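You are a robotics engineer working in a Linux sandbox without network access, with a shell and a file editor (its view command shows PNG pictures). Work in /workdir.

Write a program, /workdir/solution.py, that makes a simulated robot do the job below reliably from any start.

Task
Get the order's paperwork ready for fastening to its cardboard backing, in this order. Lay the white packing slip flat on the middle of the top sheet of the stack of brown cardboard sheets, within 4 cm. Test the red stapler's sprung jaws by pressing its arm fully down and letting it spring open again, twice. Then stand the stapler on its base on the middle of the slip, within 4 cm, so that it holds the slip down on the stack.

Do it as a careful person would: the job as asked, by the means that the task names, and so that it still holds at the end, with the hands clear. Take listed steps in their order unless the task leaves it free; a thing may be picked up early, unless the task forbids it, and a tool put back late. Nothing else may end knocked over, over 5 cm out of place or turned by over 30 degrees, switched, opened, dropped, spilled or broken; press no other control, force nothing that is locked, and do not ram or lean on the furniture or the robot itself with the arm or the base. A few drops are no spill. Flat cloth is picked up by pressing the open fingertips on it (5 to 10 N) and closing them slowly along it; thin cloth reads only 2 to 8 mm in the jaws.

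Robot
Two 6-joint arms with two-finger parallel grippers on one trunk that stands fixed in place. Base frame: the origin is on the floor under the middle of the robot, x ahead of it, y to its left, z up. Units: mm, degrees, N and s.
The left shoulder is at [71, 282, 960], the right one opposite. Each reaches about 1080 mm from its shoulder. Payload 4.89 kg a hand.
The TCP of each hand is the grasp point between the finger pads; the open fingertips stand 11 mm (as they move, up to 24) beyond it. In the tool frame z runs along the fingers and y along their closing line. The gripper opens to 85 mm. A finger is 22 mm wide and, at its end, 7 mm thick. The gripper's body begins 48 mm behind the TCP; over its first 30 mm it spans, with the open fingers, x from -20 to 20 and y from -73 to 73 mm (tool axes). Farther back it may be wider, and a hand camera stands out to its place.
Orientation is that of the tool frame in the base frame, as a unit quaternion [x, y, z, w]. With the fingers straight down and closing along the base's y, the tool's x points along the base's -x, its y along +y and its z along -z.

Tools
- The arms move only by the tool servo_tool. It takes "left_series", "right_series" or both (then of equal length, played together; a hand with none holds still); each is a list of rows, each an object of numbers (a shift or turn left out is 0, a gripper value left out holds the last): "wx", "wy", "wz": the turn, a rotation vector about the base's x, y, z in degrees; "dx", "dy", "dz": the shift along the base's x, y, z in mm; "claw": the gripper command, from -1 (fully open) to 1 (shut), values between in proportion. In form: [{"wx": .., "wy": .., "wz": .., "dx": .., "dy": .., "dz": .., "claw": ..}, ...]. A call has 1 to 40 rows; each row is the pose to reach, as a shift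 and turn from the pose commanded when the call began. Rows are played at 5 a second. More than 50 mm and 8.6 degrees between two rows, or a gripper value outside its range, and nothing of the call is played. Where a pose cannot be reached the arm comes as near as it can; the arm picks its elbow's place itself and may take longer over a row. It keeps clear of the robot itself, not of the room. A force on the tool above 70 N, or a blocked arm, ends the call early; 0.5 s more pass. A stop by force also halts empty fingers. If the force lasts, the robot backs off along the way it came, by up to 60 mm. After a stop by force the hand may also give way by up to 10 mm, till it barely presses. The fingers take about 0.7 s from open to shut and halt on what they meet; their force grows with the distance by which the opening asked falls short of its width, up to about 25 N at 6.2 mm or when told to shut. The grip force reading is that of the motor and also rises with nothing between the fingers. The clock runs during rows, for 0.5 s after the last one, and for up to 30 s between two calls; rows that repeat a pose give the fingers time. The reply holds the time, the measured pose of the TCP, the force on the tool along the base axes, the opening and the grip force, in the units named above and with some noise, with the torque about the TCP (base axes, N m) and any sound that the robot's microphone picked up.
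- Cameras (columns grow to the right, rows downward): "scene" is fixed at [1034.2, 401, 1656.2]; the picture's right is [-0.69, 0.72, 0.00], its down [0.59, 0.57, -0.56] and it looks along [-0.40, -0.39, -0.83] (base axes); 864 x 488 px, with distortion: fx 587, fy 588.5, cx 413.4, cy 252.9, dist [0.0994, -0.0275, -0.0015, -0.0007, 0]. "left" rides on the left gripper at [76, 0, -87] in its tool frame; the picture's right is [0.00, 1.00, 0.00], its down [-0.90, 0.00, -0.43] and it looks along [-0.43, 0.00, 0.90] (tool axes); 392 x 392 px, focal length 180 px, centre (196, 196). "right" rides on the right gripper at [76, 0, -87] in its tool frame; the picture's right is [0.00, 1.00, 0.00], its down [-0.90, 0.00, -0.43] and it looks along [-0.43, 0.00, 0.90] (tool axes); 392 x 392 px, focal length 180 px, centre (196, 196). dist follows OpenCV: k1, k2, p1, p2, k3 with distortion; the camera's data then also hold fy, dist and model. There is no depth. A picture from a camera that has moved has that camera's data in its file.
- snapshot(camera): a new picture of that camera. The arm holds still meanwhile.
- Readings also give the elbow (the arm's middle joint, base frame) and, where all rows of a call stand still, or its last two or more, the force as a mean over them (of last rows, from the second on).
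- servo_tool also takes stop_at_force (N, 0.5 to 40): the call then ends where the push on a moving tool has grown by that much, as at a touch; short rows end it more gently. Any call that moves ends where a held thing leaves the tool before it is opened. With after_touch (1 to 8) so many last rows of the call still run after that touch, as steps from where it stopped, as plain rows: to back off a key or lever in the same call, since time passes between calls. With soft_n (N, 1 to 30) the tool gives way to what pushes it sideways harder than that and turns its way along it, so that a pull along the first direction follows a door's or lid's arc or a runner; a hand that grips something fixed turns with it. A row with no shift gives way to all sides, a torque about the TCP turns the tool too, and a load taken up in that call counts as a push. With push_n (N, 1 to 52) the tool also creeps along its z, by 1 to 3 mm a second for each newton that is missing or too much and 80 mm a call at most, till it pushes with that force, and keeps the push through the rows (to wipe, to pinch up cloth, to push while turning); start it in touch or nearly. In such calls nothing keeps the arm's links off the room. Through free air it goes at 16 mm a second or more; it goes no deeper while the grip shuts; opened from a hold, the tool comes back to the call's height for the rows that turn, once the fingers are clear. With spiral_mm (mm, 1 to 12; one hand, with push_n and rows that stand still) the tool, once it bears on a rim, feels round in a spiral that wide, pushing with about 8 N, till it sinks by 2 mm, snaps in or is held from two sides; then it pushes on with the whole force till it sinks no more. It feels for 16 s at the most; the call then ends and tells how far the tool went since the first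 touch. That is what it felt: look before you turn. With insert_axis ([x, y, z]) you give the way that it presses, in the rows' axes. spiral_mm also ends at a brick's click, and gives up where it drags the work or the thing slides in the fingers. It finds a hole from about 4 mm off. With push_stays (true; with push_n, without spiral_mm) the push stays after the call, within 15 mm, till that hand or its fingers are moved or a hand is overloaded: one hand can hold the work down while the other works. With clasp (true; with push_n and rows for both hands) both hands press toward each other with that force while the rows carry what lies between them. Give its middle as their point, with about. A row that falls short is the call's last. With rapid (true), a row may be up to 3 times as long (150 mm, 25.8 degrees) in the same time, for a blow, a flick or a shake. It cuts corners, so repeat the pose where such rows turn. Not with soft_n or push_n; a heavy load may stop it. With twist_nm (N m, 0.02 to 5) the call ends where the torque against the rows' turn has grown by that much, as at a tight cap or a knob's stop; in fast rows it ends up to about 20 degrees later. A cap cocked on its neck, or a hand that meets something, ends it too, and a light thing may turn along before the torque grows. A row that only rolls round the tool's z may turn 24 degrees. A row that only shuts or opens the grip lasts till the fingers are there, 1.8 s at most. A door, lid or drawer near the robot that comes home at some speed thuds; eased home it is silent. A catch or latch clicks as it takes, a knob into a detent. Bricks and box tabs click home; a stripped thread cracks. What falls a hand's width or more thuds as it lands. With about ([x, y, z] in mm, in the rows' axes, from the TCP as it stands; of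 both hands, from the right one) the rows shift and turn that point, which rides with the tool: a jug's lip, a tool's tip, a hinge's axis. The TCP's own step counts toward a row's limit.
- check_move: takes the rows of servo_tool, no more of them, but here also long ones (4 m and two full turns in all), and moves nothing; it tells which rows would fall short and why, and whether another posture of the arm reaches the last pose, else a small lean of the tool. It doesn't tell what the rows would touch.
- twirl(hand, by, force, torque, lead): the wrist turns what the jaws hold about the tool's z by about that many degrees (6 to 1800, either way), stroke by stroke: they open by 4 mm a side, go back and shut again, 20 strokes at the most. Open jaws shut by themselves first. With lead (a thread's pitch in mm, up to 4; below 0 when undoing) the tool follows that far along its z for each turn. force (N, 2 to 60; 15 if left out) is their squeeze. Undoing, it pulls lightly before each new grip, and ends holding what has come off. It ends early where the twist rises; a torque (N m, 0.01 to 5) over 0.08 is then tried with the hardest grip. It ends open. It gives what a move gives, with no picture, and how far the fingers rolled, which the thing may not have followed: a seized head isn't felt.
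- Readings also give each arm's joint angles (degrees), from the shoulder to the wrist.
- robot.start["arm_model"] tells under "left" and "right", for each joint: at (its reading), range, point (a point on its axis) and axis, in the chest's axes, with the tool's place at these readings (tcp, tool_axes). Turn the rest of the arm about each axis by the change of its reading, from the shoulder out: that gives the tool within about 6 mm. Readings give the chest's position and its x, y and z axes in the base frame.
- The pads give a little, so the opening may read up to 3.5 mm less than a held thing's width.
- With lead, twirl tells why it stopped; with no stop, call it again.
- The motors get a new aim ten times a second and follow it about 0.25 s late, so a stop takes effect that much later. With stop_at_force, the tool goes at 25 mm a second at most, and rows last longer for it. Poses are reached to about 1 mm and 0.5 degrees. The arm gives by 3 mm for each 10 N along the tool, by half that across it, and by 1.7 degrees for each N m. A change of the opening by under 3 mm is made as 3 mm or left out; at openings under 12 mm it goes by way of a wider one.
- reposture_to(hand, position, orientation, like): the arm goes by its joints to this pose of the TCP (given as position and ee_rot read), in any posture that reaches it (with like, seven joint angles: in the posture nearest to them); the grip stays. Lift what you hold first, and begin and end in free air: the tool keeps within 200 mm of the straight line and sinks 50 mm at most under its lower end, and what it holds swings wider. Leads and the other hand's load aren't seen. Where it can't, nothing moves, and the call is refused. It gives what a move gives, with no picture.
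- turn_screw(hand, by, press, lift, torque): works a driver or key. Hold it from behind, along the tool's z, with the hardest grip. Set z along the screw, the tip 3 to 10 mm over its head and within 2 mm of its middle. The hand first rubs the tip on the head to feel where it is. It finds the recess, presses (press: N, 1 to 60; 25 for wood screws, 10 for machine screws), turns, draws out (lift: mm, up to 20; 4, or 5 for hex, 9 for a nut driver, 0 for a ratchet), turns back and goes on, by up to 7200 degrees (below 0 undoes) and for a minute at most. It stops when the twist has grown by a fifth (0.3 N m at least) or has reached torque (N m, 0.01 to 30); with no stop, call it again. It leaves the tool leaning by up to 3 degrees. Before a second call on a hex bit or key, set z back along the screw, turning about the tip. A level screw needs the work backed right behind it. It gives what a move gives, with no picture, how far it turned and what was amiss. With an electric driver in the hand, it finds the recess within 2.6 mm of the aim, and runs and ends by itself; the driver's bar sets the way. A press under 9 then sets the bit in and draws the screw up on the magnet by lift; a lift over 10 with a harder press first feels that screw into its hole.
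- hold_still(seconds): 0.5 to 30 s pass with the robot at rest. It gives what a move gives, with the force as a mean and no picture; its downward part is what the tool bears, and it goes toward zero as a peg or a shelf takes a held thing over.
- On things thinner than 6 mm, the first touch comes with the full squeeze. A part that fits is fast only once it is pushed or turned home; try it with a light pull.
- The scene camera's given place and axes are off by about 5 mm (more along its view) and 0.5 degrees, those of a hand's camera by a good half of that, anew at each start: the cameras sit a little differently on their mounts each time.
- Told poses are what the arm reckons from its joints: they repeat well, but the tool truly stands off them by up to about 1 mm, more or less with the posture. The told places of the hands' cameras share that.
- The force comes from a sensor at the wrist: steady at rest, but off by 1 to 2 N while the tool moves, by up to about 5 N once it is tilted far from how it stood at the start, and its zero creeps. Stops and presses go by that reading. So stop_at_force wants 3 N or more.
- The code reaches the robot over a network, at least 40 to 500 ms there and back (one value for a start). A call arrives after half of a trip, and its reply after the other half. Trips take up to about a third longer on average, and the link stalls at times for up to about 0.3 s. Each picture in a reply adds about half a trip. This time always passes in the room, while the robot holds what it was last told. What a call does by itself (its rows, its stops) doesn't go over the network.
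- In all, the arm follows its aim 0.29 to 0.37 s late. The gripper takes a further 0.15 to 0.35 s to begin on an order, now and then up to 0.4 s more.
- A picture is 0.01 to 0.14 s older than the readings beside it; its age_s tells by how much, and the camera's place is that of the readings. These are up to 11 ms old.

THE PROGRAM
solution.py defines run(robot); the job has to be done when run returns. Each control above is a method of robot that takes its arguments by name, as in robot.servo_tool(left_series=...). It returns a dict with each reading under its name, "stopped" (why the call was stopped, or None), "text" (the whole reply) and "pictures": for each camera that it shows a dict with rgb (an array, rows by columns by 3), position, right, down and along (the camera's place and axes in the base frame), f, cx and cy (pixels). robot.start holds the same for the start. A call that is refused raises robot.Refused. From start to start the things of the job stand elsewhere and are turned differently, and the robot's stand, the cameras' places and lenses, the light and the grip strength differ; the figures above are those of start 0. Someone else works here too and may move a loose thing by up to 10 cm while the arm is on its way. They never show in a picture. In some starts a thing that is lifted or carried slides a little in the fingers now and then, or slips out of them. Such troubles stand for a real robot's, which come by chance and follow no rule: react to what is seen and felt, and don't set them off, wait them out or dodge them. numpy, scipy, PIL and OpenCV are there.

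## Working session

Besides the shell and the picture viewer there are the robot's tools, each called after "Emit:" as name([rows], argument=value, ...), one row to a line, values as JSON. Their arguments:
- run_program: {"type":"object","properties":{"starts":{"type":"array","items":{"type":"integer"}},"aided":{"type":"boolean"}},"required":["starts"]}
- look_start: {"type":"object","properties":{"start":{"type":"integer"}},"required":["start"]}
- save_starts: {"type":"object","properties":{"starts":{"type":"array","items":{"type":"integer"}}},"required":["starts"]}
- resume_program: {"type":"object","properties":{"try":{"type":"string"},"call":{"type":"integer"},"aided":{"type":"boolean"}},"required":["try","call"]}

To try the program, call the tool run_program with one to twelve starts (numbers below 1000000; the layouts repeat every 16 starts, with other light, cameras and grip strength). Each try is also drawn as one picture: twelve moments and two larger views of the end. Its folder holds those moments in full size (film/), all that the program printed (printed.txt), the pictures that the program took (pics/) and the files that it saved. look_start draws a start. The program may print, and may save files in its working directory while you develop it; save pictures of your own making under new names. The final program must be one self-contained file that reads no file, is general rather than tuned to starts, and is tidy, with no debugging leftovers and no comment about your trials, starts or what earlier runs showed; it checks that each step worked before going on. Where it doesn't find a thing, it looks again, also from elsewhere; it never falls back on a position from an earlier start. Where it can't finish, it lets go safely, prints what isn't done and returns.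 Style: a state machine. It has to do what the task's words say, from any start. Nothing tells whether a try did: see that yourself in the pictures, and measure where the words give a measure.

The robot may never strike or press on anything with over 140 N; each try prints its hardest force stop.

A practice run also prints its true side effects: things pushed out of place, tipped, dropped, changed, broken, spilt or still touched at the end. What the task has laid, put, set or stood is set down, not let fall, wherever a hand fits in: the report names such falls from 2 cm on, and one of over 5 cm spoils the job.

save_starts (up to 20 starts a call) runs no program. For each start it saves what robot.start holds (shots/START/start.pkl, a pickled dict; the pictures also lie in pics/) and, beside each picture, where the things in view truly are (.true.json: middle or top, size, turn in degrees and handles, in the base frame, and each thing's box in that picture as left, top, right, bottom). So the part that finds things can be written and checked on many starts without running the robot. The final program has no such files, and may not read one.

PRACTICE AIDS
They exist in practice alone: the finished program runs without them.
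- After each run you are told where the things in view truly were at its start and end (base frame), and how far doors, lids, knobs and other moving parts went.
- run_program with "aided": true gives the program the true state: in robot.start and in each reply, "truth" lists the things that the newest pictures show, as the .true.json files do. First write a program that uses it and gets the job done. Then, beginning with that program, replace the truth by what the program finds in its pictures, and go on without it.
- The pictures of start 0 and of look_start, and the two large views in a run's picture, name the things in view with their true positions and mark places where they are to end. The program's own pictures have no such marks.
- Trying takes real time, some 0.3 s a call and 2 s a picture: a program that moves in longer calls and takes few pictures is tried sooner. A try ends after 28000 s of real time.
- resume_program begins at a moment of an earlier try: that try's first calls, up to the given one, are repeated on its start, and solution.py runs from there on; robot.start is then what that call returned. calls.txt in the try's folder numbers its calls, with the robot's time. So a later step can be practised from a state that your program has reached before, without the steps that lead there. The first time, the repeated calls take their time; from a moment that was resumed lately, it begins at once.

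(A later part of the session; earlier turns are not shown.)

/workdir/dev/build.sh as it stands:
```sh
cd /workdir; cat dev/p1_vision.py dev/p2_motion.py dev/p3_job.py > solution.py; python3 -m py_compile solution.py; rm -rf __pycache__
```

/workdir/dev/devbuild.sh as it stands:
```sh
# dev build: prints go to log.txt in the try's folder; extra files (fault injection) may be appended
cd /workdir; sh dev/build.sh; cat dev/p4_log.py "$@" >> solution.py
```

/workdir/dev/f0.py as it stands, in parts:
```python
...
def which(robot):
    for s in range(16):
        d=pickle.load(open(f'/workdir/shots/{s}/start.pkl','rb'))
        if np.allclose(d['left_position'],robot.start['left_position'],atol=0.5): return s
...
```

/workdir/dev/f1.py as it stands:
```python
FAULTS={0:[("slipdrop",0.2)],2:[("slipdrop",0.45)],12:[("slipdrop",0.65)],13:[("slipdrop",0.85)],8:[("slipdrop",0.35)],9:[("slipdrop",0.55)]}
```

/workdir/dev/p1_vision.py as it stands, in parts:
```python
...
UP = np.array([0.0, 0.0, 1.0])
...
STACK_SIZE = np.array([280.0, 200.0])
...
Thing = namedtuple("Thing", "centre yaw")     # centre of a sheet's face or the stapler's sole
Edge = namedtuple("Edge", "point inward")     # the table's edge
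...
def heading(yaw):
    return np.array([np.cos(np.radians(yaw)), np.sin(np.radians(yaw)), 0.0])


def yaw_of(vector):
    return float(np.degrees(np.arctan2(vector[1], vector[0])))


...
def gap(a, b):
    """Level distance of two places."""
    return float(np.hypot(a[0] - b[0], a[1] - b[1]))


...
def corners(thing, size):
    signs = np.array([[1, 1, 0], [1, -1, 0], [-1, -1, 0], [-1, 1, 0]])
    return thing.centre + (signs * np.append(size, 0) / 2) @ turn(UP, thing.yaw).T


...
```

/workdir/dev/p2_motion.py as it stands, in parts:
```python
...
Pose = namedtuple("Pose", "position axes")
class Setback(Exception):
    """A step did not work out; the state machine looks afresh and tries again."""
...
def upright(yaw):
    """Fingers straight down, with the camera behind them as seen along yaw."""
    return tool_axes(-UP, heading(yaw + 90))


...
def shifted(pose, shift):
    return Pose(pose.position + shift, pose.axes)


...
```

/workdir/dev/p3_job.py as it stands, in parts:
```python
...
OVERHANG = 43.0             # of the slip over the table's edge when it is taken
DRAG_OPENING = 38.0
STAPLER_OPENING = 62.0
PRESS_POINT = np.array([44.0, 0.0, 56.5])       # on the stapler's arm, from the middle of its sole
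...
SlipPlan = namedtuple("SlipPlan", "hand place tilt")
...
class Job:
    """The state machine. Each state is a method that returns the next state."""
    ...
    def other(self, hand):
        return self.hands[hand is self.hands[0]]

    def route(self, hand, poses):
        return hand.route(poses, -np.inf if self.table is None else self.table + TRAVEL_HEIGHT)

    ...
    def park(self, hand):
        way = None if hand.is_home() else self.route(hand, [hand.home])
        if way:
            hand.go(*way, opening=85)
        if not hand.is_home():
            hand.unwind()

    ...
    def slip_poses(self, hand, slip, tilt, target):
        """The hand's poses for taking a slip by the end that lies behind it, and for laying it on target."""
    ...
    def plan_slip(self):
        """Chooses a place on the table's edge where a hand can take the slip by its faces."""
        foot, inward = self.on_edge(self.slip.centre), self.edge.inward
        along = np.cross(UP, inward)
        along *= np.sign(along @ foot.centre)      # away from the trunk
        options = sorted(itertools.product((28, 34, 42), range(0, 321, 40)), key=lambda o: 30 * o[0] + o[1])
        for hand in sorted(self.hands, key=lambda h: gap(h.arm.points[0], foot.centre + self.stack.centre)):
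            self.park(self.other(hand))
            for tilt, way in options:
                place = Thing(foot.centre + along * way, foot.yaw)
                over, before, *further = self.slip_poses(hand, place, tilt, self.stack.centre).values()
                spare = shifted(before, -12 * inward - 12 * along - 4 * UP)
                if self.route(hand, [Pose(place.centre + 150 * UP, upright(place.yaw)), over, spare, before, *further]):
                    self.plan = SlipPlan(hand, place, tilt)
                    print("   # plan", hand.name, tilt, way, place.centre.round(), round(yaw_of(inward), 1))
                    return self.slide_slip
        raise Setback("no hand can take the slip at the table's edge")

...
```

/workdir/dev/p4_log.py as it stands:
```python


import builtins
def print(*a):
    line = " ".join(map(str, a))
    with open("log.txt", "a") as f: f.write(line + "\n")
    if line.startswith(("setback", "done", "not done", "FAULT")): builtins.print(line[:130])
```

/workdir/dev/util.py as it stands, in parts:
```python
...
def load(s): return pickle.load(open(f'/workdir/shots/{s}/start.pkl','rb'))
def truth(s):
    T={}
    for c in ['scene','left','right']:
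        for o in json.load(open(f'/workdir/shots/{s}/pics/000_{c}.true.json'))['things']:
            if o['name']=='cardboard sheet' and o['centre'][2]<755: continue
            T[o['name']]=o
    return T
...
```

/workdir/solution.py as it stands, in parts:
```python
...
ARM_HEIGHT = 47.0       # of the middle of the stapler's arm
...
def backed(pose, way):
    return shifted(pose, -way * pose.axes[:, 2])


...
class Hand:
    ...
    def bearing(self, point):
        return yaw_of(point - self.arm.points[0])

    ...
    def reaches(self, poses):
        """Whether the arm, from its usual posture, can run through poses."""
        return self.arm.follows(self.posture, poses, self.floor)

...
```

Emit:
run_program(starts=[16,17,18,19,20,21,22,23,24,25,26,27])

```text
start 16: the program ran to its end; ended at 200 s after 148 calls; force stops 0; side effects: none; picture: runs/018_start16/film.png
truly, at the start (base frame, mm): packing slip middle [438.0, 198.0, 750.0], turned 45.0 degrees; cardboard sheet middle [749.0, 170.0, 757.0], turned -45.0 degrees; stapler arm middle [924.0, -59.0, 791.0], turned to -0.0 degrees (shut 0.0, open 9.0); stapler middle [925.0, -60.0, 766.0], turned 116.0 degrees; cardboard sheet middle [749.0, 170.0, 752.0], turned -45.0 degrees; spent tape roll middle [851.0, 496.0, 769.0], turned 23.0 degrees; tape dispenser guard middle [845.0, 552.0, 776.0], turned to 0.0 degrees (shut 10.0, open 80.0); tape dispenser middle [882.0, 529.0, 775.0], turned -45.0 degrees; new tape roll middle [989.0, 374.0, 767.0], turned -37.0 degrees; tape dispenser roller middle [915.0, 554.0, 775.0], turned to -0.0 degrees (shut 0.0, open 360.0)
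truly, at the end (base frame, mm): packing slip middle [745.0, 179.0, 760.0], turned 45.0 degrees; cardboard sheet middle [751.0, 171.0, 757.0], turned -45.0 degrees; stapler arm middle [741.0, 171.0, 801.0], turned to -0.0 degrees (shut 0.0, open 9.0); stapler middle [740.0, 170.0, 776.0], turned 45.0 degrees
truly, parts that move: stapler arm turns from 0 (shut) to 9 (open) degrees: -0 at the start, -0 to 9 on the way, -0 at the end; tape dispenser guard turns from 10 (shut) to 80 (open) degrees: 0 at the start, 0 to 0 on the way, 0 at the end; tape dispenser roller turns from 0 (shut) to 360 (open) degrees: -0 at the start, -0 to -0 on the way, -0 at the end; order carton back flap turns from 0 (shut) to 125 (open) degrees: 104 at the start, 104 to 104 on the way, 104 at the end; order carton front flap turns from 0 (shut) to 125 (open) degrees: 100 at the start, 100 to 100 on the way, 100 at the end
setback: the left hand did not get where it should: stopped in row 3 (left hand): the held thing left the tool; the commanded pose
setback: the left hand did not get where it should: stopped in row 4 (left hand): the held thing left the tool; the commanded pose
done: the slip lies on the stack, and the tested stapler stands on it

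start 17: the program ran to its end; ended at 187 s after 156 calls; force stops 0; side effects: none; picture: runs/018_start17/film.png
truly, at the start (base frame, mm): packing slip middle [438.0, 57.0, 750.0], turned 45.0 degrees; cardboard sheet middle [750.0, 28.0, 757.0], turned -45.0 degrees; stapler arm middle [933.0, -131.0, 791.0], turned to -0.0 degrees (shut 0.0, open 9.0); stapler middle [933.0, -129.0, 766.0], turned -63.0 degrees; spent tape roll middle [851.0, 354.0, 769.0], turned 22.0 degrees; tape dispenser guard middle [845.0, 410.0, 776.0], turned to 0.0 degrees (shut 10.0, open 80.0); tape dispenser middle [882.0, 387.0, 775.0], turned -45.0 degrees; cardboard sheet middle [750.0, 28.0, 752.0], turned -45.0 degrees; tape dispenser roller middle [916.0, 412.0, 775.0], turned to -0.0 degrees (shut 0.0, open 360.0)
truly, at the end (base frame, mm): packing slip middle [750.0, 33.0, 760.0], turned 44.0 degrees; cardboard sheet middle [750.0, 28.0, 757.0], turned -45.0 degrees; stapler arm middle [739.0, 30.0, 801.0], turned to -0.0 degrees (shut 0.0, open 9.0); stapler middle [740.0, 31.0, 776.0], turned -136.0 degrees
truly, parts that move: stapler arm turns from 0 (shut) to 9 (open) degrees: -0 at the start, -0 to 9 on the way, -0 at the end; tape dispenser guard turns from 10 (shut) to 80 (open) degrees: 0 at the start, 0 to 0 on the way, 0 at the end; tape dispenser roller turns from 0 (shut) to 360 (open) degrees: -0 at the start, -0 to -0 on the way, -0 at the end; order carton back flap turns from 0 (shut) to 125 (open) degrees: 104 at the start, 104 to 104 on the way, 104 at the end; order carton right flap turns from 0 (shut) to 125 (open) degrees: 110 at the start, 110 to 110 on the way, 110 at the end
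done: the slip lies on the stack, and the tested stapler stands on it

start 18: the program ran to its end; ended at 171 s after 119 calls; force stops 0; side effects: none; picture: runs/018_start18/film.png
truly, at the start (base frame, mm): packing slip middle [474.0, 92.0, 750.0], turned 45.0 degrees; cardboard sheet middle [785.0, 64.0, 757.0], turned -45.0 degrees; stapler arm middle [953.0, -123.0, 791.0], turned to -0.0 degrees (shut 0.0, open 9.0); stapler middle [954.0, -123.0, 766.0], turned 146.0 degrees; spent tape roll middle [886.0, 390.0, 769.0], turned 23.0 degrees; cardboard sheet middle [785.0, 64.0, 752.0], turned -45.0 degrees; tape dispenser guard middle [880.0, 446.0, 776.0], turned to 0.0 degrees (shut 10.0, open 80.0); tape dispenser middle [917.0, 423.0, 775.0], turned -45.0 degrees; tape dispenser roller middle [951.0, 448.0, 775.0], turned to -0.0 degrees (shut 0.0, open 360.0)
truly, at the end (base frame, mm): packing slip middle [789.0, 67.0, 760.0], turned 44.0 degrees; cardboard sheet middle [785.0, 64.0, 757.0], turned -45.0 degrees; stapler arm middle [790.0, 65.0, 801.0], turned to -0.0 degrees (shut 0.0, open 9.0); stapler middle [791.0, 66.0, 776.0], turned -136.0 degrees
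truly, parts that move: stapler arm turns from 0 (shut) to 9 (open) degrees: -0 at the start, -0 to 9 on the way, -0 at the end; tape dispenser guard turns from 10 (shut) to 80 (open) degrees: 0 at the start, 0 to 0 on the way, 0 at the end; tape dispenser roller turns from 0 (shut) to 360 (open) degrees: -0 at the start, -0 to -0 on the way, -0 at the end; order carton back flap turns from 0 (shut) to 125 (open) degrees: 104 at the start, 104 to 104 on the way, 104 at the end; order carton left flap turns from 0 (shut) to 125 (open) degrees: 97 at the start, 97 to 97 on the way, 97 at the end; order carton right flap turns from 0 (shut) to 125 (open) degrees: 110 at the start, 110 to 110 on the way, 110 at the end; order carton front flap turns from 0 (shut) to 125 (open) degrees: 100 at the start, 100 to 100 on the way, 100 at the end
done: the slip lies on the stack, and the tested stapler stands on it

start 19: the program ran to its end; ended at 193 s after 155 calls; force stops 0; side effects: none; picture: runs/018_start19/film.png
truly, at the start (base frame, mm): packing slip middle [438.0, 57.0, 750.0], turned 45.0 degrees; cardboard sheet middle [750.0, 29.0, 757.0], turned -45.0 degrees; stapler arm middle [942.0, -188.0, 791.0], turned to -0.0 degrees (shut 0.0, open 9.0); stapler middle [942.0, -186.0, 766.0], turned -83.0 degrees; cardboard sheet middle [750.0, 29.0, 752.0], turned -45.0 degrees
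truly, at the end (base frame, mm): packing slip middle [751.0, 34.0, 760.0], turned 44.0 degrees; cardboard sheet middle [750.0, 29.0, 757.0], turned -45.0 degrees; stapler arm middle [743.0, 35.0, 801.0], turned to -0.0 degrees (shut 0.0, open 9.0); stapler middle [744.0, 36.0, 776.0], turned -136.0 degrees
truly, parts that move: stapler arm turns from 0 (shut) to 9 (open) degrees: -0 at the start, -0 to 9 on the way, -0 at the end; tape dispenser guard turns from 10 (shut) to 80 (open) degrees: 0 at the start, 0 to 0 on the way, 0 at the end; tape dispenser roller turns from 0 (shut) to 360 (open) degrees: -0 at the start, -0 to -0 on the way, -0 at the end
done: the slip lies on the stack, and the tested stapler stands on it

start 20: the program ran to its end; ended at 178 s after 125 calls; force stops 0; side effects: none; picture: runs/018_start20/film.png
truly, at the start (base frame, mm): packing slip middle [438.0, 127.0, 750.0], turned 45.0 degrees; cardboard sheet middle [750.0, 99.0, 757.0], turned -45.0 degrees; stapler arm middle [932.0, -118.0, 791.0], turned to -0.0 degrees (shut 0.0, open 9.0); stapler middle [933.0, -117.0, 766.0], turned -100.0 degrees; spent tape roll middle [851.0, 425.0, 769.0], turned 22.0 degrees; cardboard sheet middle [750.0, 99.0, 752.0], turned -45.0 degrees; tape dispenser guard middle [845.0, 481.0, 776.0], turned to 0.0 degrees (shut 10.0, open 80.0); tape dispenser middle [882.0, 458.0, 775.0], turned -45.0 degrees; tape dispenser roller middle [916.0, 483.0, 775.0], turned to -0.0 degrees (shut 0.0, open 360.0)
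truly, at the end (base frame, mm): packing slip middle [756.0, 102.0, 760.0], turned 45.0 degrees; cardboard sheet middle [750.0, 100.0, 757.0], turned -45.0 degrees; stapler arm middle [759.0, 98.0, 801.0], turned to -0.0 degrees (shut 0.0, open 9.0); stapler middle [760.0, 99.0, 776.0], turned -136.0 degrees
truly, parts that move: stapler arm turns from 0 (shut) to 9 (open) degrees: -0 at the start, -0 to 9 on the way, -0 at the end; tape dispenser guard turns from 10 (shut) to 80 (open) degrees: 0 at the start, 0 to 0 on the way, 0 at the end; tape dispenser roller turns from 0 (shut) to 360 (open) degrees: -0 at the start, -0 to -0 on the way, -0 at the end
done: the slip lies on the stack, and the tested stapler stands on it

start 21: the program ran to its end; ended at 170 s after 115 calls; force stops 0; side effects: none; picture: runs/018_start21/film.png
truly, at the start (base frame, mm): packing slip middle [509.0, 198.0, 750.0], turned 45.0 degrees; cardboard sheet middle [820.0, 170.0, 757.0], turned -45.0 degrees; stapler arm middle [1032.0, -60.0, 791.0], turned to -0.0 degrees (shut 0.0, open 9.0); stapler middle [1030.0, -60.0, 766.0], turned 4.0 degrees; cardboard sheet middle [820.0, 170.0, 752.0], turned -45.0 degrees
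truly, at the end (base frame, mm): packing slip middle [825.0, 177.0, 760.0], turned 46.0 degrees; cardboard sheet middle [820.0, 170.0, 757.0], turned -45.0 degrees; stapler arm middle [837.0, 184.0, 801.0], turned to -0.0 degrees (shut 0.0, open 9.0); stapler middle [836.0, 183.0, 776.0], turned 44.0 degrees
truly, parts that move: stapler arm turns from 0 (shut) to 9 (open) degrees: -0 at the start, -0 to 9 on the way, -0 at the end; tape dispenser guard turns from 10 (shut) to 80 (open) degrees: 0 at the start, 0 to 0 on the way, 0 at the end; order carton back flap turns from 0 (shut) to 125 (open) degrees: 104 at the start, 104 to 104 on the way, 104 at the end; order carton right flap turns from 0 (shut) to 125 (open) degrees: 110 at the start, 110 to 110 on the way, 110 at the end; order carton left flap turns from 0 (shut) to 125 (open) degrees: 97 at the start, 97 to 97 on the way, 97 at the end; tape dispenser roller turns from 0 (shut) to 360 (open) degrees: -0 at the start, -0 to -0 on the way, -0 at the end
setback: the stapler's arm is not up under the fingertips
done: the slip lies on the stack, and the tested stapler stands on it

start 22: the program ran to its end; ended at 205 s after 154 calls; force stops 0; side effects: none; picture: runs/018_start22/film.png
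truly, at the start (base frame, mm): packing slip middle [438.0, 57.0, 750.0], turned 45.0 degrees; cardboard sheet middle [750.0, 29.0, 757.0], turned -45.0 degrees; stapler arm middle [935.0, -159.0, 791.0], turned to -0.0 degrees (shut 0.0, open 9.0); stapler middle [936.0, -160.0, 766.0], turned 100.0 degrees; cardboard sheet middle [750.0, 29.0, 752.0], turned -45.0 degrees; spent tape roll middle [851.0, 354.0, 769.0], turned 23.0 degrees; tape dispenser guard middle [845.0, 411.0, 776.0], turned to 0.0 degrees (shut 10.0, open 80.0)
truly, at the end (base frame, mm): packing slip middle [750.0, 29.0, 760.0], turned 45.0 degrees; cardboard sheet middle [750.0, 29.0, 757.0], turned -45.0 degrees; stapler arm middle [752.0, 33.0, 801.0], turned to -0.0 degrees (shut 0.0, open 9.0); stapler middle [751.0, 32.0, 776.0], turned 45.0 degrees
truly, parts that move: stapler arm turns from 0 (shut) to 9 (open) degrees: -0 at the start, -0 to 9 on the way, -0 at the end; tape dispenser guard turns from 10 (shut) to 80 (open) degrees: 0 at the start, 0 to 0 on the way, 0 at the end; tape dispenser roller turns from 0 (shut) to 360 (open) degrees: -0 at the start, -0 to -0 on the way, -0 at the end
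done: the slip lies on the stack, and the tested stapler stands on it

start 23: the program ran to its end; ended at 223 s after 123 calls; force stops 0; side effects: none; picture: runs/018_start23/film.png
truly, at the start (base frame, mm): packing slip middle [474.0, 163.0, 750.0], turned 45.0 degrees; cardboard sheet middle [785.0, 134.0, 757.0], turned -45.0 degrees; stapler arm middle [953.0, -68.0, 791.0], turned to -0.0 degrees (shut 0.0, open 9.0); stapler middle [952.0, -67.0, 766.0], turned -47.0 degrees; spent tape roll middle [886.0, 460.0, 769.0], turned 22.0 degrees; cardboard sheet middle [785.0, 134.0, 752.0], turned -45.0 degrees; tape dispenser guard middle [880.0, 516.0, 776.0], turned to 0.0 degrees (shut 10.0, open 80.0); tape dispenser middle [917.0, 493.0, 775.0], turned -45.0 degrees; tape dispenser roller middle [951.0, 518.0, 775.0], turned to -0.0 degrees (shut 0.0, open 360.0)
truly, at the end (base frame, mm): packing slip middle [791.0, 147.0, 760.0], turned 47.0 degrees; cardboard sheet middle [785.0, 135.0, 757.0], turned -45.0 degrees; stapler arm middle [801.0, 161.0, 801.0], turned to -0.0 degrees (shut 0.0, open 9.0); stapler middle [800.0, 160.0, 776.0], turned 46.0 degrees
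truly, parts that move: stapler arm turns from 0 (shut) to 9 (open) degrees: -0 at the start, -0 to 9 on the way, -0 at the end; tape dispenser guard turns from 10 (shut) to 80 (open) degrees: 0 at the start, 0 to 0 on the way, 0 at the end; tape dispenser roller turns from 0 (shut) to 360 (open) degrees: -0 at the start, -0 to -0 on the way, -0 at the end; order carton back flap turns from 0 (shut) to 125 (open) degrees: 104 at the start, 104 to 104 on the way, 104 at the end; order carton left flap turns from 0 (shut) to 125 (open) degrees: 97 at the start, 97 to 97 on the way, 97 at the end; order carton right flap turns from 0 (shut) to 125 (open) degrees: 110 at the start, 110 to 110 on the way, 110 at the end
setback: the stapler's arm is not up under the fingertips
done: the slip lies on the stack, and the tested stapler stands on it

start 24: the program ran to its end; ended at 221 s after 139 calls; force stops 0; side effects: none; picture: runs/018_start24/film.png
truly, at the start (base frame, mm): packing slip middle [474.0, 163.0, 750.0], turned 45.0 degrees; cardboard sheet middle [785.0, 134.0, 757.0], turned -45.0 degrees; stapler arm middle [943.0, -93.0, 791.0], turned to -0.0 degrees (shut 0.0, open 9.0); stapler middle [942.0, -93.0, 766.0], turned 7.0 degrees; spent tape roll middle [886.0, 460.0, 769.0], turned 22.0 degrees; tape dispenser guard middle [880.0, 516.0, 776.0], turned to 0.0 degrees (shut 10.0, open 80.0); cardboard sheet middle [785.0, 134.0, 752.0], turned -45.0 degrees; tape dispenser middle [917.0, 493.0, 775.0], turned -45.0 degrees; tape dispenser roller middle [951.0, 518.0, 775.0], turned to -0.0 degrees (shut 0.0, open 360.0); new tape roll middle [1025.0, 338.0, 767.0], turned -37.0 degrees
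truly, at the end (base frame, mm): packing slip middle [788.0, 137.0, 760.0], turned 44.0 degrees; cardboard sheet middle [785.0, 134.0, 757.0], turned -45.0 degrees; stapler arm middle [789.0, 138.0, 801.0], turned to -0.0 degrees (shut 0.0, open 9.0); stapler middle [788.0, 137.0, 776.0], turned 45.0 degrees
truly, parts that move: stapler arm turns from 0 (shut) to 9 (open) degrees: -0 at the start, -0 to 9 on the way, -0 at the end; tape dispenser guard turns from 10 (shut) to 80 (open) degrees: 0 at the start, 0 to 0 on the way, 0 at the end; tape dispenser roller turns from 0 (shut) to 360 (open) degrees: -0 at the start, -0 to -0 on the way, -0 at the end; order carton back flap turns from 0 (shut) to 125 (open) degrees: 104 at the start, 104 to 104 on the way, 104 at the end; order carton right flap turns from 0 (shut) to 125 (open) degrees: 110 at the start, 110 to 110 on the way, 110 at the end
setback: the right hand did not get where it should: stopped in row 3 (right hand): the held thing left the tool; the commanded po
done: the slip lies on the stack, and the tested stapler stands on it

start 25: the program ran to its end; ended at 185 s after 160 calls; force stops 0; side effects: none; picture: runs/018_start25/film.png
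truly, at the start (base frame, mm): packing slip middle [403.0, 92.0, 750.0], turned 45.0 degrees; cardboard sheet middle [714.0, 64.0, 757.0], turned -45.0 degrees; stapler arm middle [886.0, -142.0, 791.0], turned to -0.0 degrees (shut 0.0, open 9.0); stapler middle [887.0, -142.0, 766.0], turned -170.0 degrees; spent tape roll middle [815.0, 389.0, 769.0], turned 22.0 degrees; cardboard sheet middle [714.0, 64.0, 752.0], turned -45.0 degrees; tape dispenser middle [846.0, 422.0, 775.0], turned -45.0 degrees; tape dispenser guard middle [810.0, 446.0, 776.0], turned to 0.0 degrees (shut 10.0, open 80.0); new tape roll middle [954.0, 267.0, 767.0], turned -37.0 degrees
truly, at the end (base frame, mm): packing slip middle [717.0, 70.0, 760.0], turned 44.0 degrees; cardboard sheet middle [714.0, 64.0, 757.0], turned -45.0 degrees; stapler arm middle [712.0, 75.0, 801.0], turned to -0.0 degrees (shut 0.0, open 9.0); stapler middle [713.0, 76.0, 776.0], turned -135.0 degrees
truly, parts that move: stapler arm turns from 0 (shut) to 9 (open) degrees: -0 at the start, -0 to 9 on the way, -0 at the end; tape dispenser guard turns from 10 (shut) to 80 (open) degrees: 0 at the start, 0 to 0 on the way, 0 at the end; order carton back flap turns from 0 (shut) to 125 (open) degrees: 104 at the start, 104 to 104 on the way, 104 at the end; order carton right flap turns from 0 (shut) to 125 (open) degrees: 110 at the start, 110 to 110 on the way, 110 at the end
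done: the slip lies on the stack, and the tested stapler stands on it

start 26: the program ran to its end; ended at 212 s after 132 calls; force stops 0; side effects: none; picture: runs/018_start26/film.png
truly, at the start (base frame, mm): packing slip middle [403.0, 163.0, 750.0], turned 45.0 degrees; cardboard sheet middle [714.0, 134.0, 757.0], turned -45.0 degrees; stapler arm middle [853.0, -6.0, 791.0], turned to -0.0 degrees (shut 0.0, open 9.0); stapler middle [854.0, -6.0, 766.0], turned -149.0 degrees; cardboard sheet middle [714.0, 134.0, 752.0], turned -45.0 degrees; spent tape roll middle [815.0, 460.0, 769.0], turned 22.0 degrees; tape dispenser guard middle [810.0, 516.0, 776.0], turned to 0.0 degrees (shut 10.0, open 80.0); tape dispenser middle [846.0, 493.0, 775.0], turned -45.0 degrees
truly, at the end (base frame, mm): packing slip middle [719.0, 143.0, 760.0], turned 44.0 degrees; cardboard sheet middle [714.0, 135.0, 757.0], turned -45.0 degrees; stapler arm middle [719.0, 143.0, 801.0], turned to -0.0 degrees (shut 0.0, open 9.0); stapler middle [720.0, 144.0, 776.0], turned -137.0 degrees
truly, parts that move: stapler arm turns from 0 (shut) to 9 (open) degrees: -0 at the start, -0 to 9 on the way, -0 at the end; tape dispenser guard turns from 10 (shut) to 80 (open) degrees: 0 at the start, 0 to 0 on the way, 0 at the end; tape dispenser roller turns from 0 (shut) to 360 (open) degrees: -0 at the start, -0 to -0 on the way, -0 at the end
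done: the slip lies on the stack, and the tested stapler stands on it

start 27: the program ran to its end; ended at 205 s after 155 calls; force stops 0; side effects: none; picture: runs/018_start27/film.png
truly, at the start (base frame, mm): packing slip middle [438.0, 57.0, 750.0], turned 45.0 degrees; cardboard sheet middle [750.0, 28.0, 757.0], turned -45.0 degrees; stapler arm middle [917.0, -173.0, 791.0], turned to -0.0 degrees (shut 0.0, open 9.0); stapler middle [917.0, -175.0, 766.0], turned 104.0 degrees; cardboard sheet middle [750.0, 28.0, 752.0], turned -45.0 degrees; spent tape roll middle [851.0, 354.0, 769.0], turned 22.0 degrees; tape dispenser guard middle [845.0, 410.0, 776.0], turned to 0.0 degrees (shut 10.0, open 80.0); tape dispenser middle [882.0, 387.0, 775.0], turned -45.0 degrees
truly, at the end (base frame, mm): packing slip middle [759.0, 39.0, 760.0], turned 45.0 degrees; cardboard sheet middle [750.0, 29.0, 757.0], turned -45.0 degrees; stapler arm middle [761.0, 45.0, 801.0], turned to -0.0 degrees (shut 0.0, open 9.0); stapler middle [760.0, 44.0, 776.0], turned 45.0 degrees
truly, parts that move: stapler arm turns from 0 (shut) to 9 (open) degrees: -0 at the start, -0 to 9 on the way, -0 at the end; tape dispenser guard turns from 10 (shut) to 80 (open) degrees: 0 at the start, 0 to 0 on the way, 0 at the end; order carton back flap turns from 0 (shut) to 125 (open) degrees: 104 at the start, 104 to 104 on the way, 104 at the end; order carton left flap turns from 0 (shut) to 125 (open) degrees: 97 at the start, 97 to 97 on the way, 97 at the end; order carton right flap turns from 0 (shut) to 125 (open) degrees: 110 at the start, 110 to 110 on the way, 110 at the end
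done: the slip lies on the stack, and the tested stapler stands on it
```

```bash
cd /workdir && for s in 16 24; do echo == $s; grep -B3 -A7 "^setback" runs/018_start$s/log.txt | cut -c1-140; done; for s in 21 23; do echo == $s; sed -n '/test_stapler/,$p' runs/018_start$s/log.txt | grep -v "# down\|went down" | cut -c1-140; done
```

```text
== 16
   # gripped 35.2 [0.1, -0.7, 3.8]
 131.4 s  carry_stapler
   # carry 35.2 [-0.9, -0.7, -1.2] [ 0.4  2.6 -0.2]
setback: the left hand did not get where it should: stopped in row 3 (left hand): the held thing left the tool; the commanded pose is now th
 134.5 s  recover
 136.5 s  review
   # stapler left [906.5 -48.1 750.6] [906.8 -48.3 750.2] -63.6 misfit 0.33 size 124 whole 0.52
slip 14 mm from the stack's middle, stapler 276 mm from the slip's
 140.8 s  take_stapler
   # stapler left [899.9 -38.8 755.4] [901.5 -42.  750.2] -64.9 misfit 0.73 size 125 whole 1.0
   # grip with left [ 0.12 -0.25 -0.96] roll 0.0 spin 110
--
   # gripped 35.2 [-1.2, -0.3, 1.5]
 152.2 s  carry_stapler
   # carry 35.6 [-1.0, -0.6, -0.8] [  0.8  -1.9 -16.1]
setback: the left hand did not get where it should: stopped in row 4 (left hand): the held thing left the tool; the commanded pose is now th
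 155.7 s  recover
 157.8 s  review
   # stapler left [888.3 -33.7 750.7] [888.7 -33.9 750.2] -64.3 misfit 0.33 size 124 whole 0.52
slip 5 mm from the stack's middle, stapler 254 mm from the slip's
 163.1 s  take_stapler
   # stapler left [882.8 -24.1 755.1] [884.2 -27.2 750.2] -65.2 misfit 0.69 size 124 whole 1.0
   # grip with left [ 0.12 -0.25 -0.96] roll 0.0 spin -70
== 24
   # gripped 35.3 [0.5, -0.8, 0.0]
 134.6 s  carry_stapler
   # carry 35.3 [0.2, -0.3, -2.7] [0.4 0.1 2.1]
setback: the right hand did not get where it should: stopped in row 3 (right hand): the held thing left the tool; the commanded pose is now 
 138.7 s  recover
 141.0 s  review
   # stapler right [926.6 -59.9 749.8] [926.  -59.7 750.3] -170.0 misfit 0.64 size 87 whole 1.0
slip 28 mm from the stack's middle, stapler 248 mm from the slip's
 144.7 s  shift_slip
   # shift left [804. 156. 760.] [804. 156. 760.] [-23. -26.   0.] 52.0
   # close [-2.9 -0.9  0. ]
== 21
  69.3 s  test_stapler
   # stapler right [1034.7  -60.5  742.3] [1024.6  -61.4  750.7] -175.5 misfit 1.07 size 85 whole 1.0
   # stapler right [1033.3  -60.8  742.9] [1025.5  -61.3  750.7] -175.5 misfit 0.96 size 86 whole 1.0
   # press with right [ 0.41  0.03 -0.91]
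   # top -6.6 -0.3
setback: the stapler's arm is not up under the fingertips
  91.4 s  recover
  93.6 s  review
   # stapler right [954.9   3.  748.2] [950.9   3.5 750.7] -160.8 misfit 0.77 size 68 whole 1.0
slip 8 mm from the stack's middle, stapler 214 mm from the slip's
  96.4 s  test_stapler
   # stapler right [9.583e+02 7.000e-01 7.433e+02] [953.   -1.  750.7] -161.2 misfit 0.92 size 96 whole 1.0
   # press with right [ 0.26  0.09 -0.96]
   # top -5.8 3.3
   # red shift [-2.2 -0.8 -4.1]
   # top -5.9 3.6
   # red shift [-2.2 -0.8 -4.1]
   # top -6.3 3.0
   # red shift [-4.  -1.4  0.3]
 136.1 s  take_stapler
   # stapler right [959.6   1.2 743.3] [ 9.543e+02 -6.000e-01  7.507e+02] -161.3 misfit 0.94 size 95 whole 1.0
   # grip with right [ 0.26  0.09 -0.96] roll -0.0 spin 25
   # red shift [ 2.8  1.  -3.4]
   # gripped 35.2 [0.3, -0.7, -0.1]
 145.1 s  carry_stapler
   # carry 35.2 [-0.6, -1.1, -3.0] [ 0.9  0.3 -1.1]
   # carry 35.2 [-0.3, -1.0, -2.8] [ 0.9  0.3 -1.1]
   # carry 35.2 [-0.8, -1.1, -2.6] [ 1.7  1.  -2.3]
   # carry 35.2 [-0.5, -0.3, -2.2] [ 0.7  0.7 -1.1]
 163.1 s  review
   # stapler right [838.6 185.4 751.1] [829.  177.8 760.7] -135.1 misfit 1.05 size 58 whole 1.0
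slip 9 mm from the stack's middle, stapler 5 mm from the slip's
 164.9 s  finish
   # stapler scene [842.3 182.8 761.1] [842.1 183.4 760.7] -136.2 misfit 0.44 size 87 whole 1.0
   # last [True, False, True] [ 3. 19.]
done: the slip lies on the stack, and the tested stapler stands on it
== 23
  95.4 s  test_stapler
   # stapler left [950.5 -63.8 750.7] [950.7 -64.  750.4] 132.4 misfit 0.49 size 93 whole 1.0
   # press with left [ 0.28 -0.3  -0.91]
   # top -6.8 -0.2
setback: the stapler's arm is not up under the fingertips
 112.6 s  recover
 115.0 s  review
   # stapler scene [ 960.7 -130.6  750.6] [ 960.7 -130.6  750.4] 126.2 misfit 0.3 size 101 whole 1.0
slip 15 mm from the stack's middle, stapler 327 mm from the slip's
 119.6 s  test_stapler
   # stapler right [ 961.4 -134.1  742.9] [ 958.4 -131.3  750.4] 126.6 misfit 0.84 size 105 whole 1.0
   # press with right [ 0.17 -0.05 -0.98]
   # top -6.0 2.0
   # red shift [ 0.3  0.9 -7.4]
   # top -5.9 3.0
   # red shift [ 0.4  0.8 -7.4]
   # top -5.4 2.8
   # red shift [ 1.  -0.2 -6.6]
 175.5 s  take_stapler
   # stapler right [ 964.4 -138.2  741.8] [ 957.7 -129.2  750.4] 126.6 misfit 0.98 size 76 whole 1.0
   # grip with right [ 0.32 -0.43 -0.85] roll -0.0 spin 100
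   # red shift [ 2.1 -2.8 -5.7]
   # gripped 35.2 [0.3, 0.4, 0.8]
 187.7 s  carry_stapler
   # carry 35.2 [-0.8, 0.3, -2.6] [0. 0. 0.]
   # carry 35.2 [-0.8, -0.1, -2.1] [ 0.8 -1.  -0.8]
   # carry 35.2 [0.0, 0.5, -2.7] [0. 0. 0.]
   # carry 35.2 [-0.1, 0.6, -3.8] [ 12.2  12.9 -11.2]
 213.0 s  review
   # stapler right [797.9 157.5 750.7] [794.  153.1 760.4] -133.2 misfit 1.03 size 77 whole 1.0
slip 14 mm from the stack's middle, stapler 11 mm from the slip's
 215.5 s  finish
   # stapler scene [800.6 163.6 760. ] [800.8 163.3 760.4] -134.0 misfit 0.24 size 77 whole 1.0
   # last [True, True, True] [15. 13.]
done: the slip lies on the stack, and the tested stapler stands on it
```

```bash
cd /workdir && python - <<'EOF'
import sys; sys.path.insert(0,'dev')
from util import *
for s in range(16):
    T=truth(s); a=T['packing slip']['centre']; b=T['stapler']['centre']; k=2**-.5
    print(s,'slip u,v',round((a[0]+a[1])*k),round((a[1]-a[0])*k),'stapler rel u,v',round((b[0]+b[1]-a[0]-a[1])*k),round((b[1]-b[0]-a[1]+a[0])*k),'dist R',round(np.hypot(b[0]-71,b[1]+282)),'L',round(np.hypot(b[0]-71,b[1]-282)))
EOF
cat > dev/f2.py <<'EOF'

def run(robot):
    job=Job(robot); job.table=750.
    for h in job.hands: h.floor=825.; job.park(h)
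    U,V=heading(45),heading(135)
    for u in (250,300,350,500,550,600):
        out=[]
        for v in (-70,-120,-170,-270,-320,-370):
            c=u*U+v*V+750*UP
            job.slip=Thing(c,45.); job.edge=Edge(c-90*U,U); job.stack=Thing(c+200*U-240*V+10*UP,-45.)
            try:
                job.plan_slip(); p=job.plan
                out.append(f"{v}:{p.hand.name[0]}{p.tilt}/{(c-p.place.centre)@V:.0f}")
            except Setback: out.append(f"{v}:none")
        print("FAULT u",u," ".join(out))
EOF
sh dev/devbuild.sh dev/f2.py
```

```text
0 slip u,v 450 -170 stapler rel u,v 161 -528 dist R 882 L 920
1 slip u,v 350 -269 stapler rel u,v 218 -482 dist R 875 L 955
2 slip u,v 400 -270 stapler rel u,v 187 -491 dist R 897 L 971
3 slip u,v 350 -269 stapler rel u,v 185 -528 dist R 876 L 989
4 slip u,v 400 -220 stapler rel u,v 177 -523 dist R 878 L 950
5 slip u,v 500 -220 stapler rel u,v 186 -551 dist R 984 L 1018
6 slip u,v 350 -269 stapler rel u,v 198 -506 dist R 873 L 972
7 slip u,v 450 -220 stapler rel u,v 175 -501 dist R 907 L 948
8 slip u,v 450 -220 stapler rel u,v 150 -512 dist R 891 L 948
9 slip u,v 350 -220 stapler rel u,v 177 -508 dist R 828 L 920
10 slip u,v 400 -170 stapler rel u,v 199 -438 dist R 830 L 834
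11 slip u,v 350 -269 stapler rel u,v 175 -503 dist R 853 L 962
12 slip u,v 400 -220 stapler rel u,v 221 -495 dist R 899 L 940
13 slip u,v 350 -269 stapler rel u,v 233 -566 dist R 938 L 1039
14 slip u,v 350 -170 stapler rel u,v 199 -599 dist R 870 L 966
15 slip u,v 350 -170 stapler rel u,v 196 -531 dist R 829 L 901
```

Emit:
run_program(starts=[0])

```text
start 0: the program ran to its end; ended at 98 s after 904 calls; force stops 0; side effects: none; picture: runs/019_start0/film.png
truly, at the start (base frame, mm): packing slip middle [438.0, 198.0, 750.0], turned 45.0 degrees; cardboard sheet middle [750.0, 170.0, 757.0], turned -45.0 degrees; stapler arm middle [924.0, -60.0, 791.0], turned to -0.0 degrees (shut 0.0, open 9.0); stapler middle [925.0, -61.0, 766.0], turned 116.0 degrees; cardboard sheet middle [750.0, 170.0, 752.0], turned -45.0 degrees; spent tape roll middle [851.0, 496.0, 769.0], turned 22.0 degrees
truly, at the end (base frame, mm): packing slip middle [438.0, 198.0, 750.0], turned 45.0 degrees; cardboard sheet middle [750.0, 170.0, 757.0], turned -45.0 degrees; stapler arm middle [924.0, -60.0, 791.0], turned to -0.0 degrees (shut 0.0, open 9.0); stapler middle [925.0, -61.0, 766.0], turned 116.0 degrees
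truly, parts that move: stapler arm turns from 0 (shut) to 9 (open) degrees: -0 at the start, -0 to -0 on the way, -0 at the end
FAULT u 250 -70:none -120:none -170:none -270:none -320:none -370:none
FAULT u 300 -70:none -120:none -170:none -270:r34/320 -320:r28/320 -370:r28/280
FAULT u 350 -70:l42/120 -120:l34/320 -170:l28/320 -270:l28/200 -320:r34/200 -370:r34/160
FAULT u 500 -70:l28/40 -120:l28/0 -170:l28/0 -270:l28/0 -320:l28/-0 -370:l28/0
FAULT u 550 -70:l28/0 -120:l28/0 -170:l28/0 -270:l28/-0 -320:l28/0 -370:l28/0
FAULT u 600 -70:l28/80 -120:l28/0 -170:l28/0 -270:l28/0 -320:l28/0 -370:l28/-0
```

```bash
cd /workdir && python - <<'EOF'
p='dev/p3_job.py'
s=open(p).read()
old=s[s.index("        along *= np.sign(along @ foot.centre)"):s.index('        raise Setback("no hand can take the slip at the table\'s edge")')]
new='''        things = [foot.centre, *corners(self.stack, STACK_SIZE)] + ([self.stapler.centre] if self.stapler else [])
        spread = (np.array(things) - foot.centre) @ along       # the table goes on at least that far
        ways = [way for way in range(-520, 521, 40) if spread.min() <= way <= spread.max()]
        options = sorted(itertools.product((28, 34, 42), ways), key=lambda option: 30 * option[0] + abs(option[1]))
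        for hand in sorted(self.hands, key=lambda h: gap(h.arm.points[0], foot.centre + self.stack.centre)):
            self.park(self.other(hand))
            for tilt, way in options:
                place = Thing(foot.centre + along * way, foot.yaw)
                over, before, *further = self.slip_poses(hand, place, tilt, self.stack.centre).values()
                spare = shifted(before, -12 * inward - 12 * np.sign(along @ place.centre) * along - 4 * UP)
                if self.route(hand, [Pose(place.centre + 150 * UP, upright(place.yaw)), over, spare, before, *further]):
                    self.plan = SlipPlan(hand, place, tilt)
                    print("   # plan", hand.name, tilt, way, place.centre.round(), round(yaw_of(inward), 1))
                    return self.slide_slip
'''
s=s.replace(old,new)
open(p,'w').write(s)
s=open('dev/f2.py').read()
s=s.replace("for u in (250,300,350,500,550,600)","for u in (250,300,350,400)").replace("            try:","            job.stapler=Thing(c+190*U-500*V,0.)\n            try:")
open('dev/f2.py','w').write(s)
EOF
grep -n "gap(h.arm.points\[0\], foot.centre + self.stack.centre)" dev/p3_job.py; sh dev/devbuild.sh dev/f2.py
```

```text
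311:        for hand in sorted(self.hands, key=lambda h: gap(h.arm.points[0], foot.centre + self.stack.centre)):
```

Emit:
run_program(starts=[0])

```text
start 0: the program ran to its end; ended at 112 s after 988 calls; force stops 0; side effects: none; picture: runs/020_start0/film.png
truly, at the start (base frame, mm): packing slip middle [438.0, 198.0, 750.0], turned 45.0 degrees; cardboard sheet middle [750.0, 170.0, 757.0], turned -45.0 degrees; stapler arm middle [924.0, -60.0, 791.0], turned to -0.0 degrees (shut 0.0, open 9.0); stapler middle [925.0, -61.0, 766.0], turned 116.0 degrees; cardboard sheet middle [750.0, 170.0, 752.0], turned -45.0 degrees; spent tape roll middle [851.0, 496.0, 769.0], turned 22.0 degrees
truly, at the end (base frame, mm): packing slip middle [438.0, 198.0, 750.0], turned 45.0 degrees; cardboard sheet middle [750.0, 170.0, 757.0], turned -45.0 degrees; stapler arm middle [924.0, -60.0, 791.0], turned to -0.0 degrees (shut 0.0, open 9.0); stapler middle [925.0, -61.0, 766.0], turned 116.0 degrees
truly, parts that move: stapler arm turns from 0 (shut) to 9 (open) degrees: -0 at the start, -0 to -0 on the way, -0 at the end
FAULT u 250 -70:none -120:none -170:none -270:none -320:none -370:none
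FAULT u 300 -70:l42/440 -120:l42/400 -170:l42/360 -270:r28/360 -320:r28/320 -370:r28/280
FAULT u 350 -70:l28/400 -120:l28/360 -170:l28/320 -270:l28/200 -320:r34/200 -370:r34/160
FAULT u 400 -70:l28/280 -120:l28/240 -170:l28/160 -270:l28/80 -320:l28/40 -370:r34/200
```

```bash
cd /workdir && python - <<'EOF'
p='dev/p3_job.py'
s=open(p).read()
s=s.replace("gap(h.arm.points[0], foot.centre + self.stack.centre))","gap(h.arm.points[0], (foot.centre + self.stack.centre) / 2))")
s=s.replace("itertools.product((28, 34, 42), ways)","itertools.product(SLIP_TILTS, ways)")
s=s.replace("DRAG_OPENING = 38.0\n","SLIP_TILTS = (28, 34, 42)   # of the fingers that take the slip, the best first\nDRAG_OPENING = 38.0\n")
open(p,'w').write(s)
EOF
cat > dev/f3.py <<'EOF'

_run2=run
def run(robot):
    global SLIP_TILTS
    tilt,name={0:(42,"left"),3:(28,"right"),9:(42,"right"),15:(42,"left")}[which(robot)]
    SLIP_TILTS=(tilt,)
    plan=Job.plan_slip
    def plan_slip(self):
        h=[h for h in self.hands if h.name!=name][0]
        for k in self.hands: self.park(k)
        h.route=lambda *a: None
        try: return plan(self)
        finally: del h.route
    Job.plan_slip=plan_slip
    _run2(robot)
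EOF
echo "FAULTS={}" > dev/f1.py; sh dev/devbuild.sh dev/f0.py dev/f1.py dev/f3.py
```

```text
(no output)
```

Emit:
run_program(starts=[0,3,9,15])

```text
start 0: the program ran to its end; ended at 169 s after 115 calls; force stops 0; side effects: none; picture: runs/021_start0/film.png
truly, at the start (base frame, mm): packing slip middle [438.0, 198.0, 750.0], turned 45.0 degrees; cardboard sheet middle [750.0, 170.0, 757.0], turned -45.0 degrees; stapler arm middle [924.0, -60.0, 791.0], turned to -0.0 degrees (shut 0.0, open 9.0); stapler middle [925.0, -61.0, 766.0], turned 116.0 degrees; cardboard sheet middle [750.0, 170.0, 752.0], turned -45.0 degrees; spent tape roll middle [851.0, 496.0, 769.0], turned 22.0 degrees
truly, at the end (base frame, mm): packing slip middle [754.0, 181.0, 760.0], turned 45.0 degrees; cardboard sheet middle [751.0, 171.0, 757.0], turned -45.0 degrees; stapler arm middle [757.0, 185.0, 801.0], turned to -0.0 degrees (shut 0.0, open 9.0); stapler middle [756.0, 184.0, 776.0], turned 45.0 degrees
truly, parts that move: stapler arm turns from 0 (shut) to 9 (open) degrees: -0 at the start, -0 to 9 on the way, -0 at the end; tape dispenser guard turns from 10 (shut) to 80 (open) degrees: 0 at the start, 0 to 0 on the way, 0 at the end; order carton back flap turns from 0 (shut) to 125 (open) degrees: 104 at the start, 104 to 104 on the way, 104 at the end; order carton left flap turns from 0 (shut) to 125 (open) degrees: 97 at the start, 97 to 97 on the way, 97 at the end; order carton right flap turns from 0 (shut) to 125 (open) degrees: 110 at the start, 110 to 110 on the way, 110 at the end; order carton front flap turns from 0 (shut) to 125 (open) degrees: 100 at the start, 100 to 100 on the way, 100 at the end
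FAULT plan 0 []
done: the slip lies on the stack, and the tested stapler stands on it

start 3: the program ran to its end; ended at 252 s after 171 calls; force stops 0; side effects: none; picture: runs/021_start3/film.png
truly, at the start (base frame, mm): packing slip middle [438.0, 57.0, 750.0], turned 45.0 degrees; cardboard sheet middle [750.0, 29.0, 757.0], turned -45.0 degrees; stapler arm middle [942.0, -188.0, 791.0], turned to -0.0 degrees (shut 0.0, open 9.0); stapler middle [942.0, -186.0, 766.0], turned -83.0 degrees; cardboard sheet middle [750.0, 29.0, 752.0], turned -45.0 degrees; spent tape roll middle [851.0, 354.0, 769.0], turned 23.0 degrees; tape dispenser guard middle [845.0, 411.0, 776.0], turned to 0.0 degrees (shut 10.0, open 80.0); tape dispenser middle [882.0, 387.0, 775.0], turned -45.0 degrees; new tape roll middle [989.0, 232.0, 767.0], turned -37.0 degrees; tape dispenser roller middle [916.0, 413.0, 775.0], turned to -0.0 degrees (shut 0.0, open 360.0)
truly, at the end (base frame, mm): packing slip middle [754.0, 38.0, 760.0], turned 45.0 degrees; cardboard sheet middle [750.0, 29.0, 757.0], turned -45.0 degrees; stapler arm middle [750.0, 40.0, 801.0], turned to -0.0 degrees (shut 0.0, open 9.0); stapler middle [751.0, 41.0, 776.0], turned -136.0 degrees
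truly, parts that move: stapler arm turns from 0 (shut) to 9 (open) degrees: -0 at the start, -0 to 9 on the way, -0 at the end; tape dispenser guard turns from 10 (shut) to 80 (open) degrees: 0 at the start, 0 to 0 on the way, 0 at the end; tape dispenser roller turns from 0 (shut) to 360 (open) degrees: -0 at the start, -0 to -0 on the way, -0 at the end
FAULT plan 3 []
done: the slip lies on the stack, and the tested stapler stands on it

start 9: the program ran to its end; ended at 184 s after 151 calls; force stops 0; side effects: none; picture: runs/021_start9/film.png
truly, at the start (base frame, mm): packing slip middle [403.0, 92.0, 750.0], turned 45.0 degrees; cardboard sheet middle [714.0, 64.0, 757.0], turned -45.0 degrees; stapler arm middle [886.0, -142.0, 791.0], turned to -0.0 degrees (shut 0.0, open 9.0); stapler middle [887.0, -142.0, 766.0], turned -170.0 degrees; spent tape roll middle [815.0, 389.0, 769.0], turned 22.0 degrees; cardboard sheet middle [714.0, 64.0, 752.0], turned -45.0 degrees; tape dispenser guard middle [810.0, 446.0, 776.0], turned to 0.0 degrees (shut 10.0, open 80.0); tape dispenser middle [846.0, 422.0, 775.0], turned -45.0 degrees; tape dispenser roller middle [880.0, 448.0, 775.0], turned to -0.0 degrees (shut 0.0, open 360.0); new tape roll middle [954.0, 267.0, 767.0], turned -37.0 degrees
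truly, at the end (base frame, mm): packing slip middle [713.0, 64.0, 760.0], turned 43.0 degrees; cardboard sheet middle [714.0, 64.0, 757.0], turned -45.0 degrees; stapler arm middle [711.0, 62.0, 801.0], turned to -0.0 degrees (shut 0.0, open 9.0); stapler middle [712.0, 63.0, 776.0], turned -137.0 degrees
truly, parts that move: stapler arm turns from 0 (shut) to 9 (open) degrees: -0 at the start, -0 to 9 on the way, -0 at the end; tape dispenser guard turns from 10 (shut) to 80 (open) degrees: 0 at the start, 0 to 0 on the way, 0 at the end; tape dispenser roller turns from 0 (shut) to 360 (open) degrees: -0 at the start, -0 to -0 on the way, -0 at the end; order carton back flap turns from 0 (shut) to 125 (open) degrees: 104 at the start, 104 to 104 on the way, 104 at the end; order carton right flap turns from 0 (shut) to 125 (open) degrees: 110 at the start, 110 to 110 on the way, 110 at the end
FAULT plan 9 []
done: the slip lies on the stack, and the tested stapler stands on it

start 15: the program ran to its end; ended at 232 s after 168 calls; force stops 0; side effects: none; picture: runs/021_start15/film.png
truly, at the start (base frame, mm): packing slip middle [368.0, 127.0, 750.0], turned 45.0 degrees; cardboard sheet middle [679.0, 99.0, 757.0], turned -45.0 degrees; stapler arm middle [882.0, -108.0, 791.0], turned to -0.0 degrees (shut 0.0, open 9.0); stapler middle [882.0, -110.0, 766.0], turned 93.0 degrees; cardboard sheet middle [679.0, 99.0, 752.0], turned -45.0 degrees; order carton back flap middle [1104.0, -248.0, 892.0], turned to 104.0 degrees (shut 0.0, open 125.0); sponge middle [1029.0, -194.0, 766.0]; spent tape roll middle [780.0, 425.0, 769.0], turned 22.0 degrees; tape dispenser guard middle [774.0, 481.0, 776.0], turned to 0.0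 degrees (shut 10.0, open 80.0); tape dispenser middle [811.0, 458.0, 775.0], turned -45.0 degrees
truly, at the end (base frame, mm): packing slip middle [697.0, 118.0, 760.0], turned 45.0 degrees; cardboard sheet middle [682.0, 101.0, 757.0], turned -44.0 degrees; stapler arm middle [698.0, 123.0, 801.0], turned to -0.0 degrees (shut 0.0, open 9.0); stapler middle [697.0, 122.0, 776.0], turned 45.0 degrees
truly, parts that move: stapler arm turns from 0 (shut) to 9 (open) degrees: -0 at the start, -0 to 9 on the way, -0 at the end; order carton back flap turns from 0 (shut) to 125 (open) degrees: 104 at the start, 104 to 104 on the way, 104 at the end; tape dispenser guard turns from 10 (shut) to 80 (open) degrees: 0 at the start, 0 to 0 on the way, 0 at the end; tape dispenser roller turns from 0 (shut) to 360 (open) degrees: -0 at the start, -0 to -0 on the way, -0 at the end
FAULT plan 15 []
done: the slip lies on the stack, and the tested stapler stands on it
```

```bash
cd /workdir && sh dev/build.sh && cat > dev/t7.py <<'EOF'
import sys,time; sys.path.insert(0,'dev')
from util import load
exec(open('solution.py').read())
class R: start=load(5)
job=Job(R); job.table=750.
for h in job.hands: h.floor=825.
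job.stack=Thing(np.array([820,170,760.]),-45.); job.slip=Thing(job.stack.centre,45.); job.laid=True
def first(options):
    aim=job.stapler
    for plan,further in options():
        hand,pose=plan.hand,plan.pose
        spare = shifted(pose, 10 * heading(hand.bearing(pose.position)))
        poses = [backed(Pose(aim.centre + ARM_HEIGHT * UP, pose.axes), 115), backed(pose, 40), spare, *further]
        if hand.reaches(poses): return f"{hand.name[0]}{np.degrees(np.arccos(-pose.axes[2,2])):2.0f}/{abs(plan.roll):2.0f}"
    return " none "
for d in map(int,sys.argv[1:]):
    out=[]; t=time.process_time()
    for rel in (0,30,60,90,120,150,180):
        job.stapler=Thing(np.array([71,-282,750.])+d*heading(13),13.+rel)
        out.append(f"{rel}:{first(job.press_options)},{first(job.grip_options)}")
    print(d," ".join(out),round(time.process_time()-t),'s',flush=True)
EOF
for d in 940 980 1010 1040 1070; do OMP_NUM_THREADS=1 python dev/t7.py $d & done; wait
```

```text
940 0:r40/ 0,r24/ 0 30:r40/ 0,r24/ 0 60:r48/ 0,r40/ 0 90:l48/ 0,l43/18 120:l32/ 0,l40/ 0 150:r24/ 0,r24/ 0 180:r16/ 0,r24/ 0 7 s
980 0: none ,r32/ 0 30:r50/ 0,r32/ 0 60:r52/ 0,r41/12 90:l46/ 0, none  120:l40/ 0, none  150:r32/ 0,r40/ 6 180:r24/ 0,r32/ 0 16 s
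1010 0: none ,r48/ 0 30: none ,r48/ 6 60: none , none  90: none , none  120:l48/ 0, none  150:l48/ 0,r50/18 180:r32/ 0,r48/ 0 19 s
1040 0: none , none  30: none , none  60: none , none  90: none , none  120: none , none  150:r50/ 0, none  180:r40/ 0, none  25 s
1070 0: none , none  30: none , none  60: none , none  90: none , none  120: none , none  150: none , none  180: none , none  27 s
```

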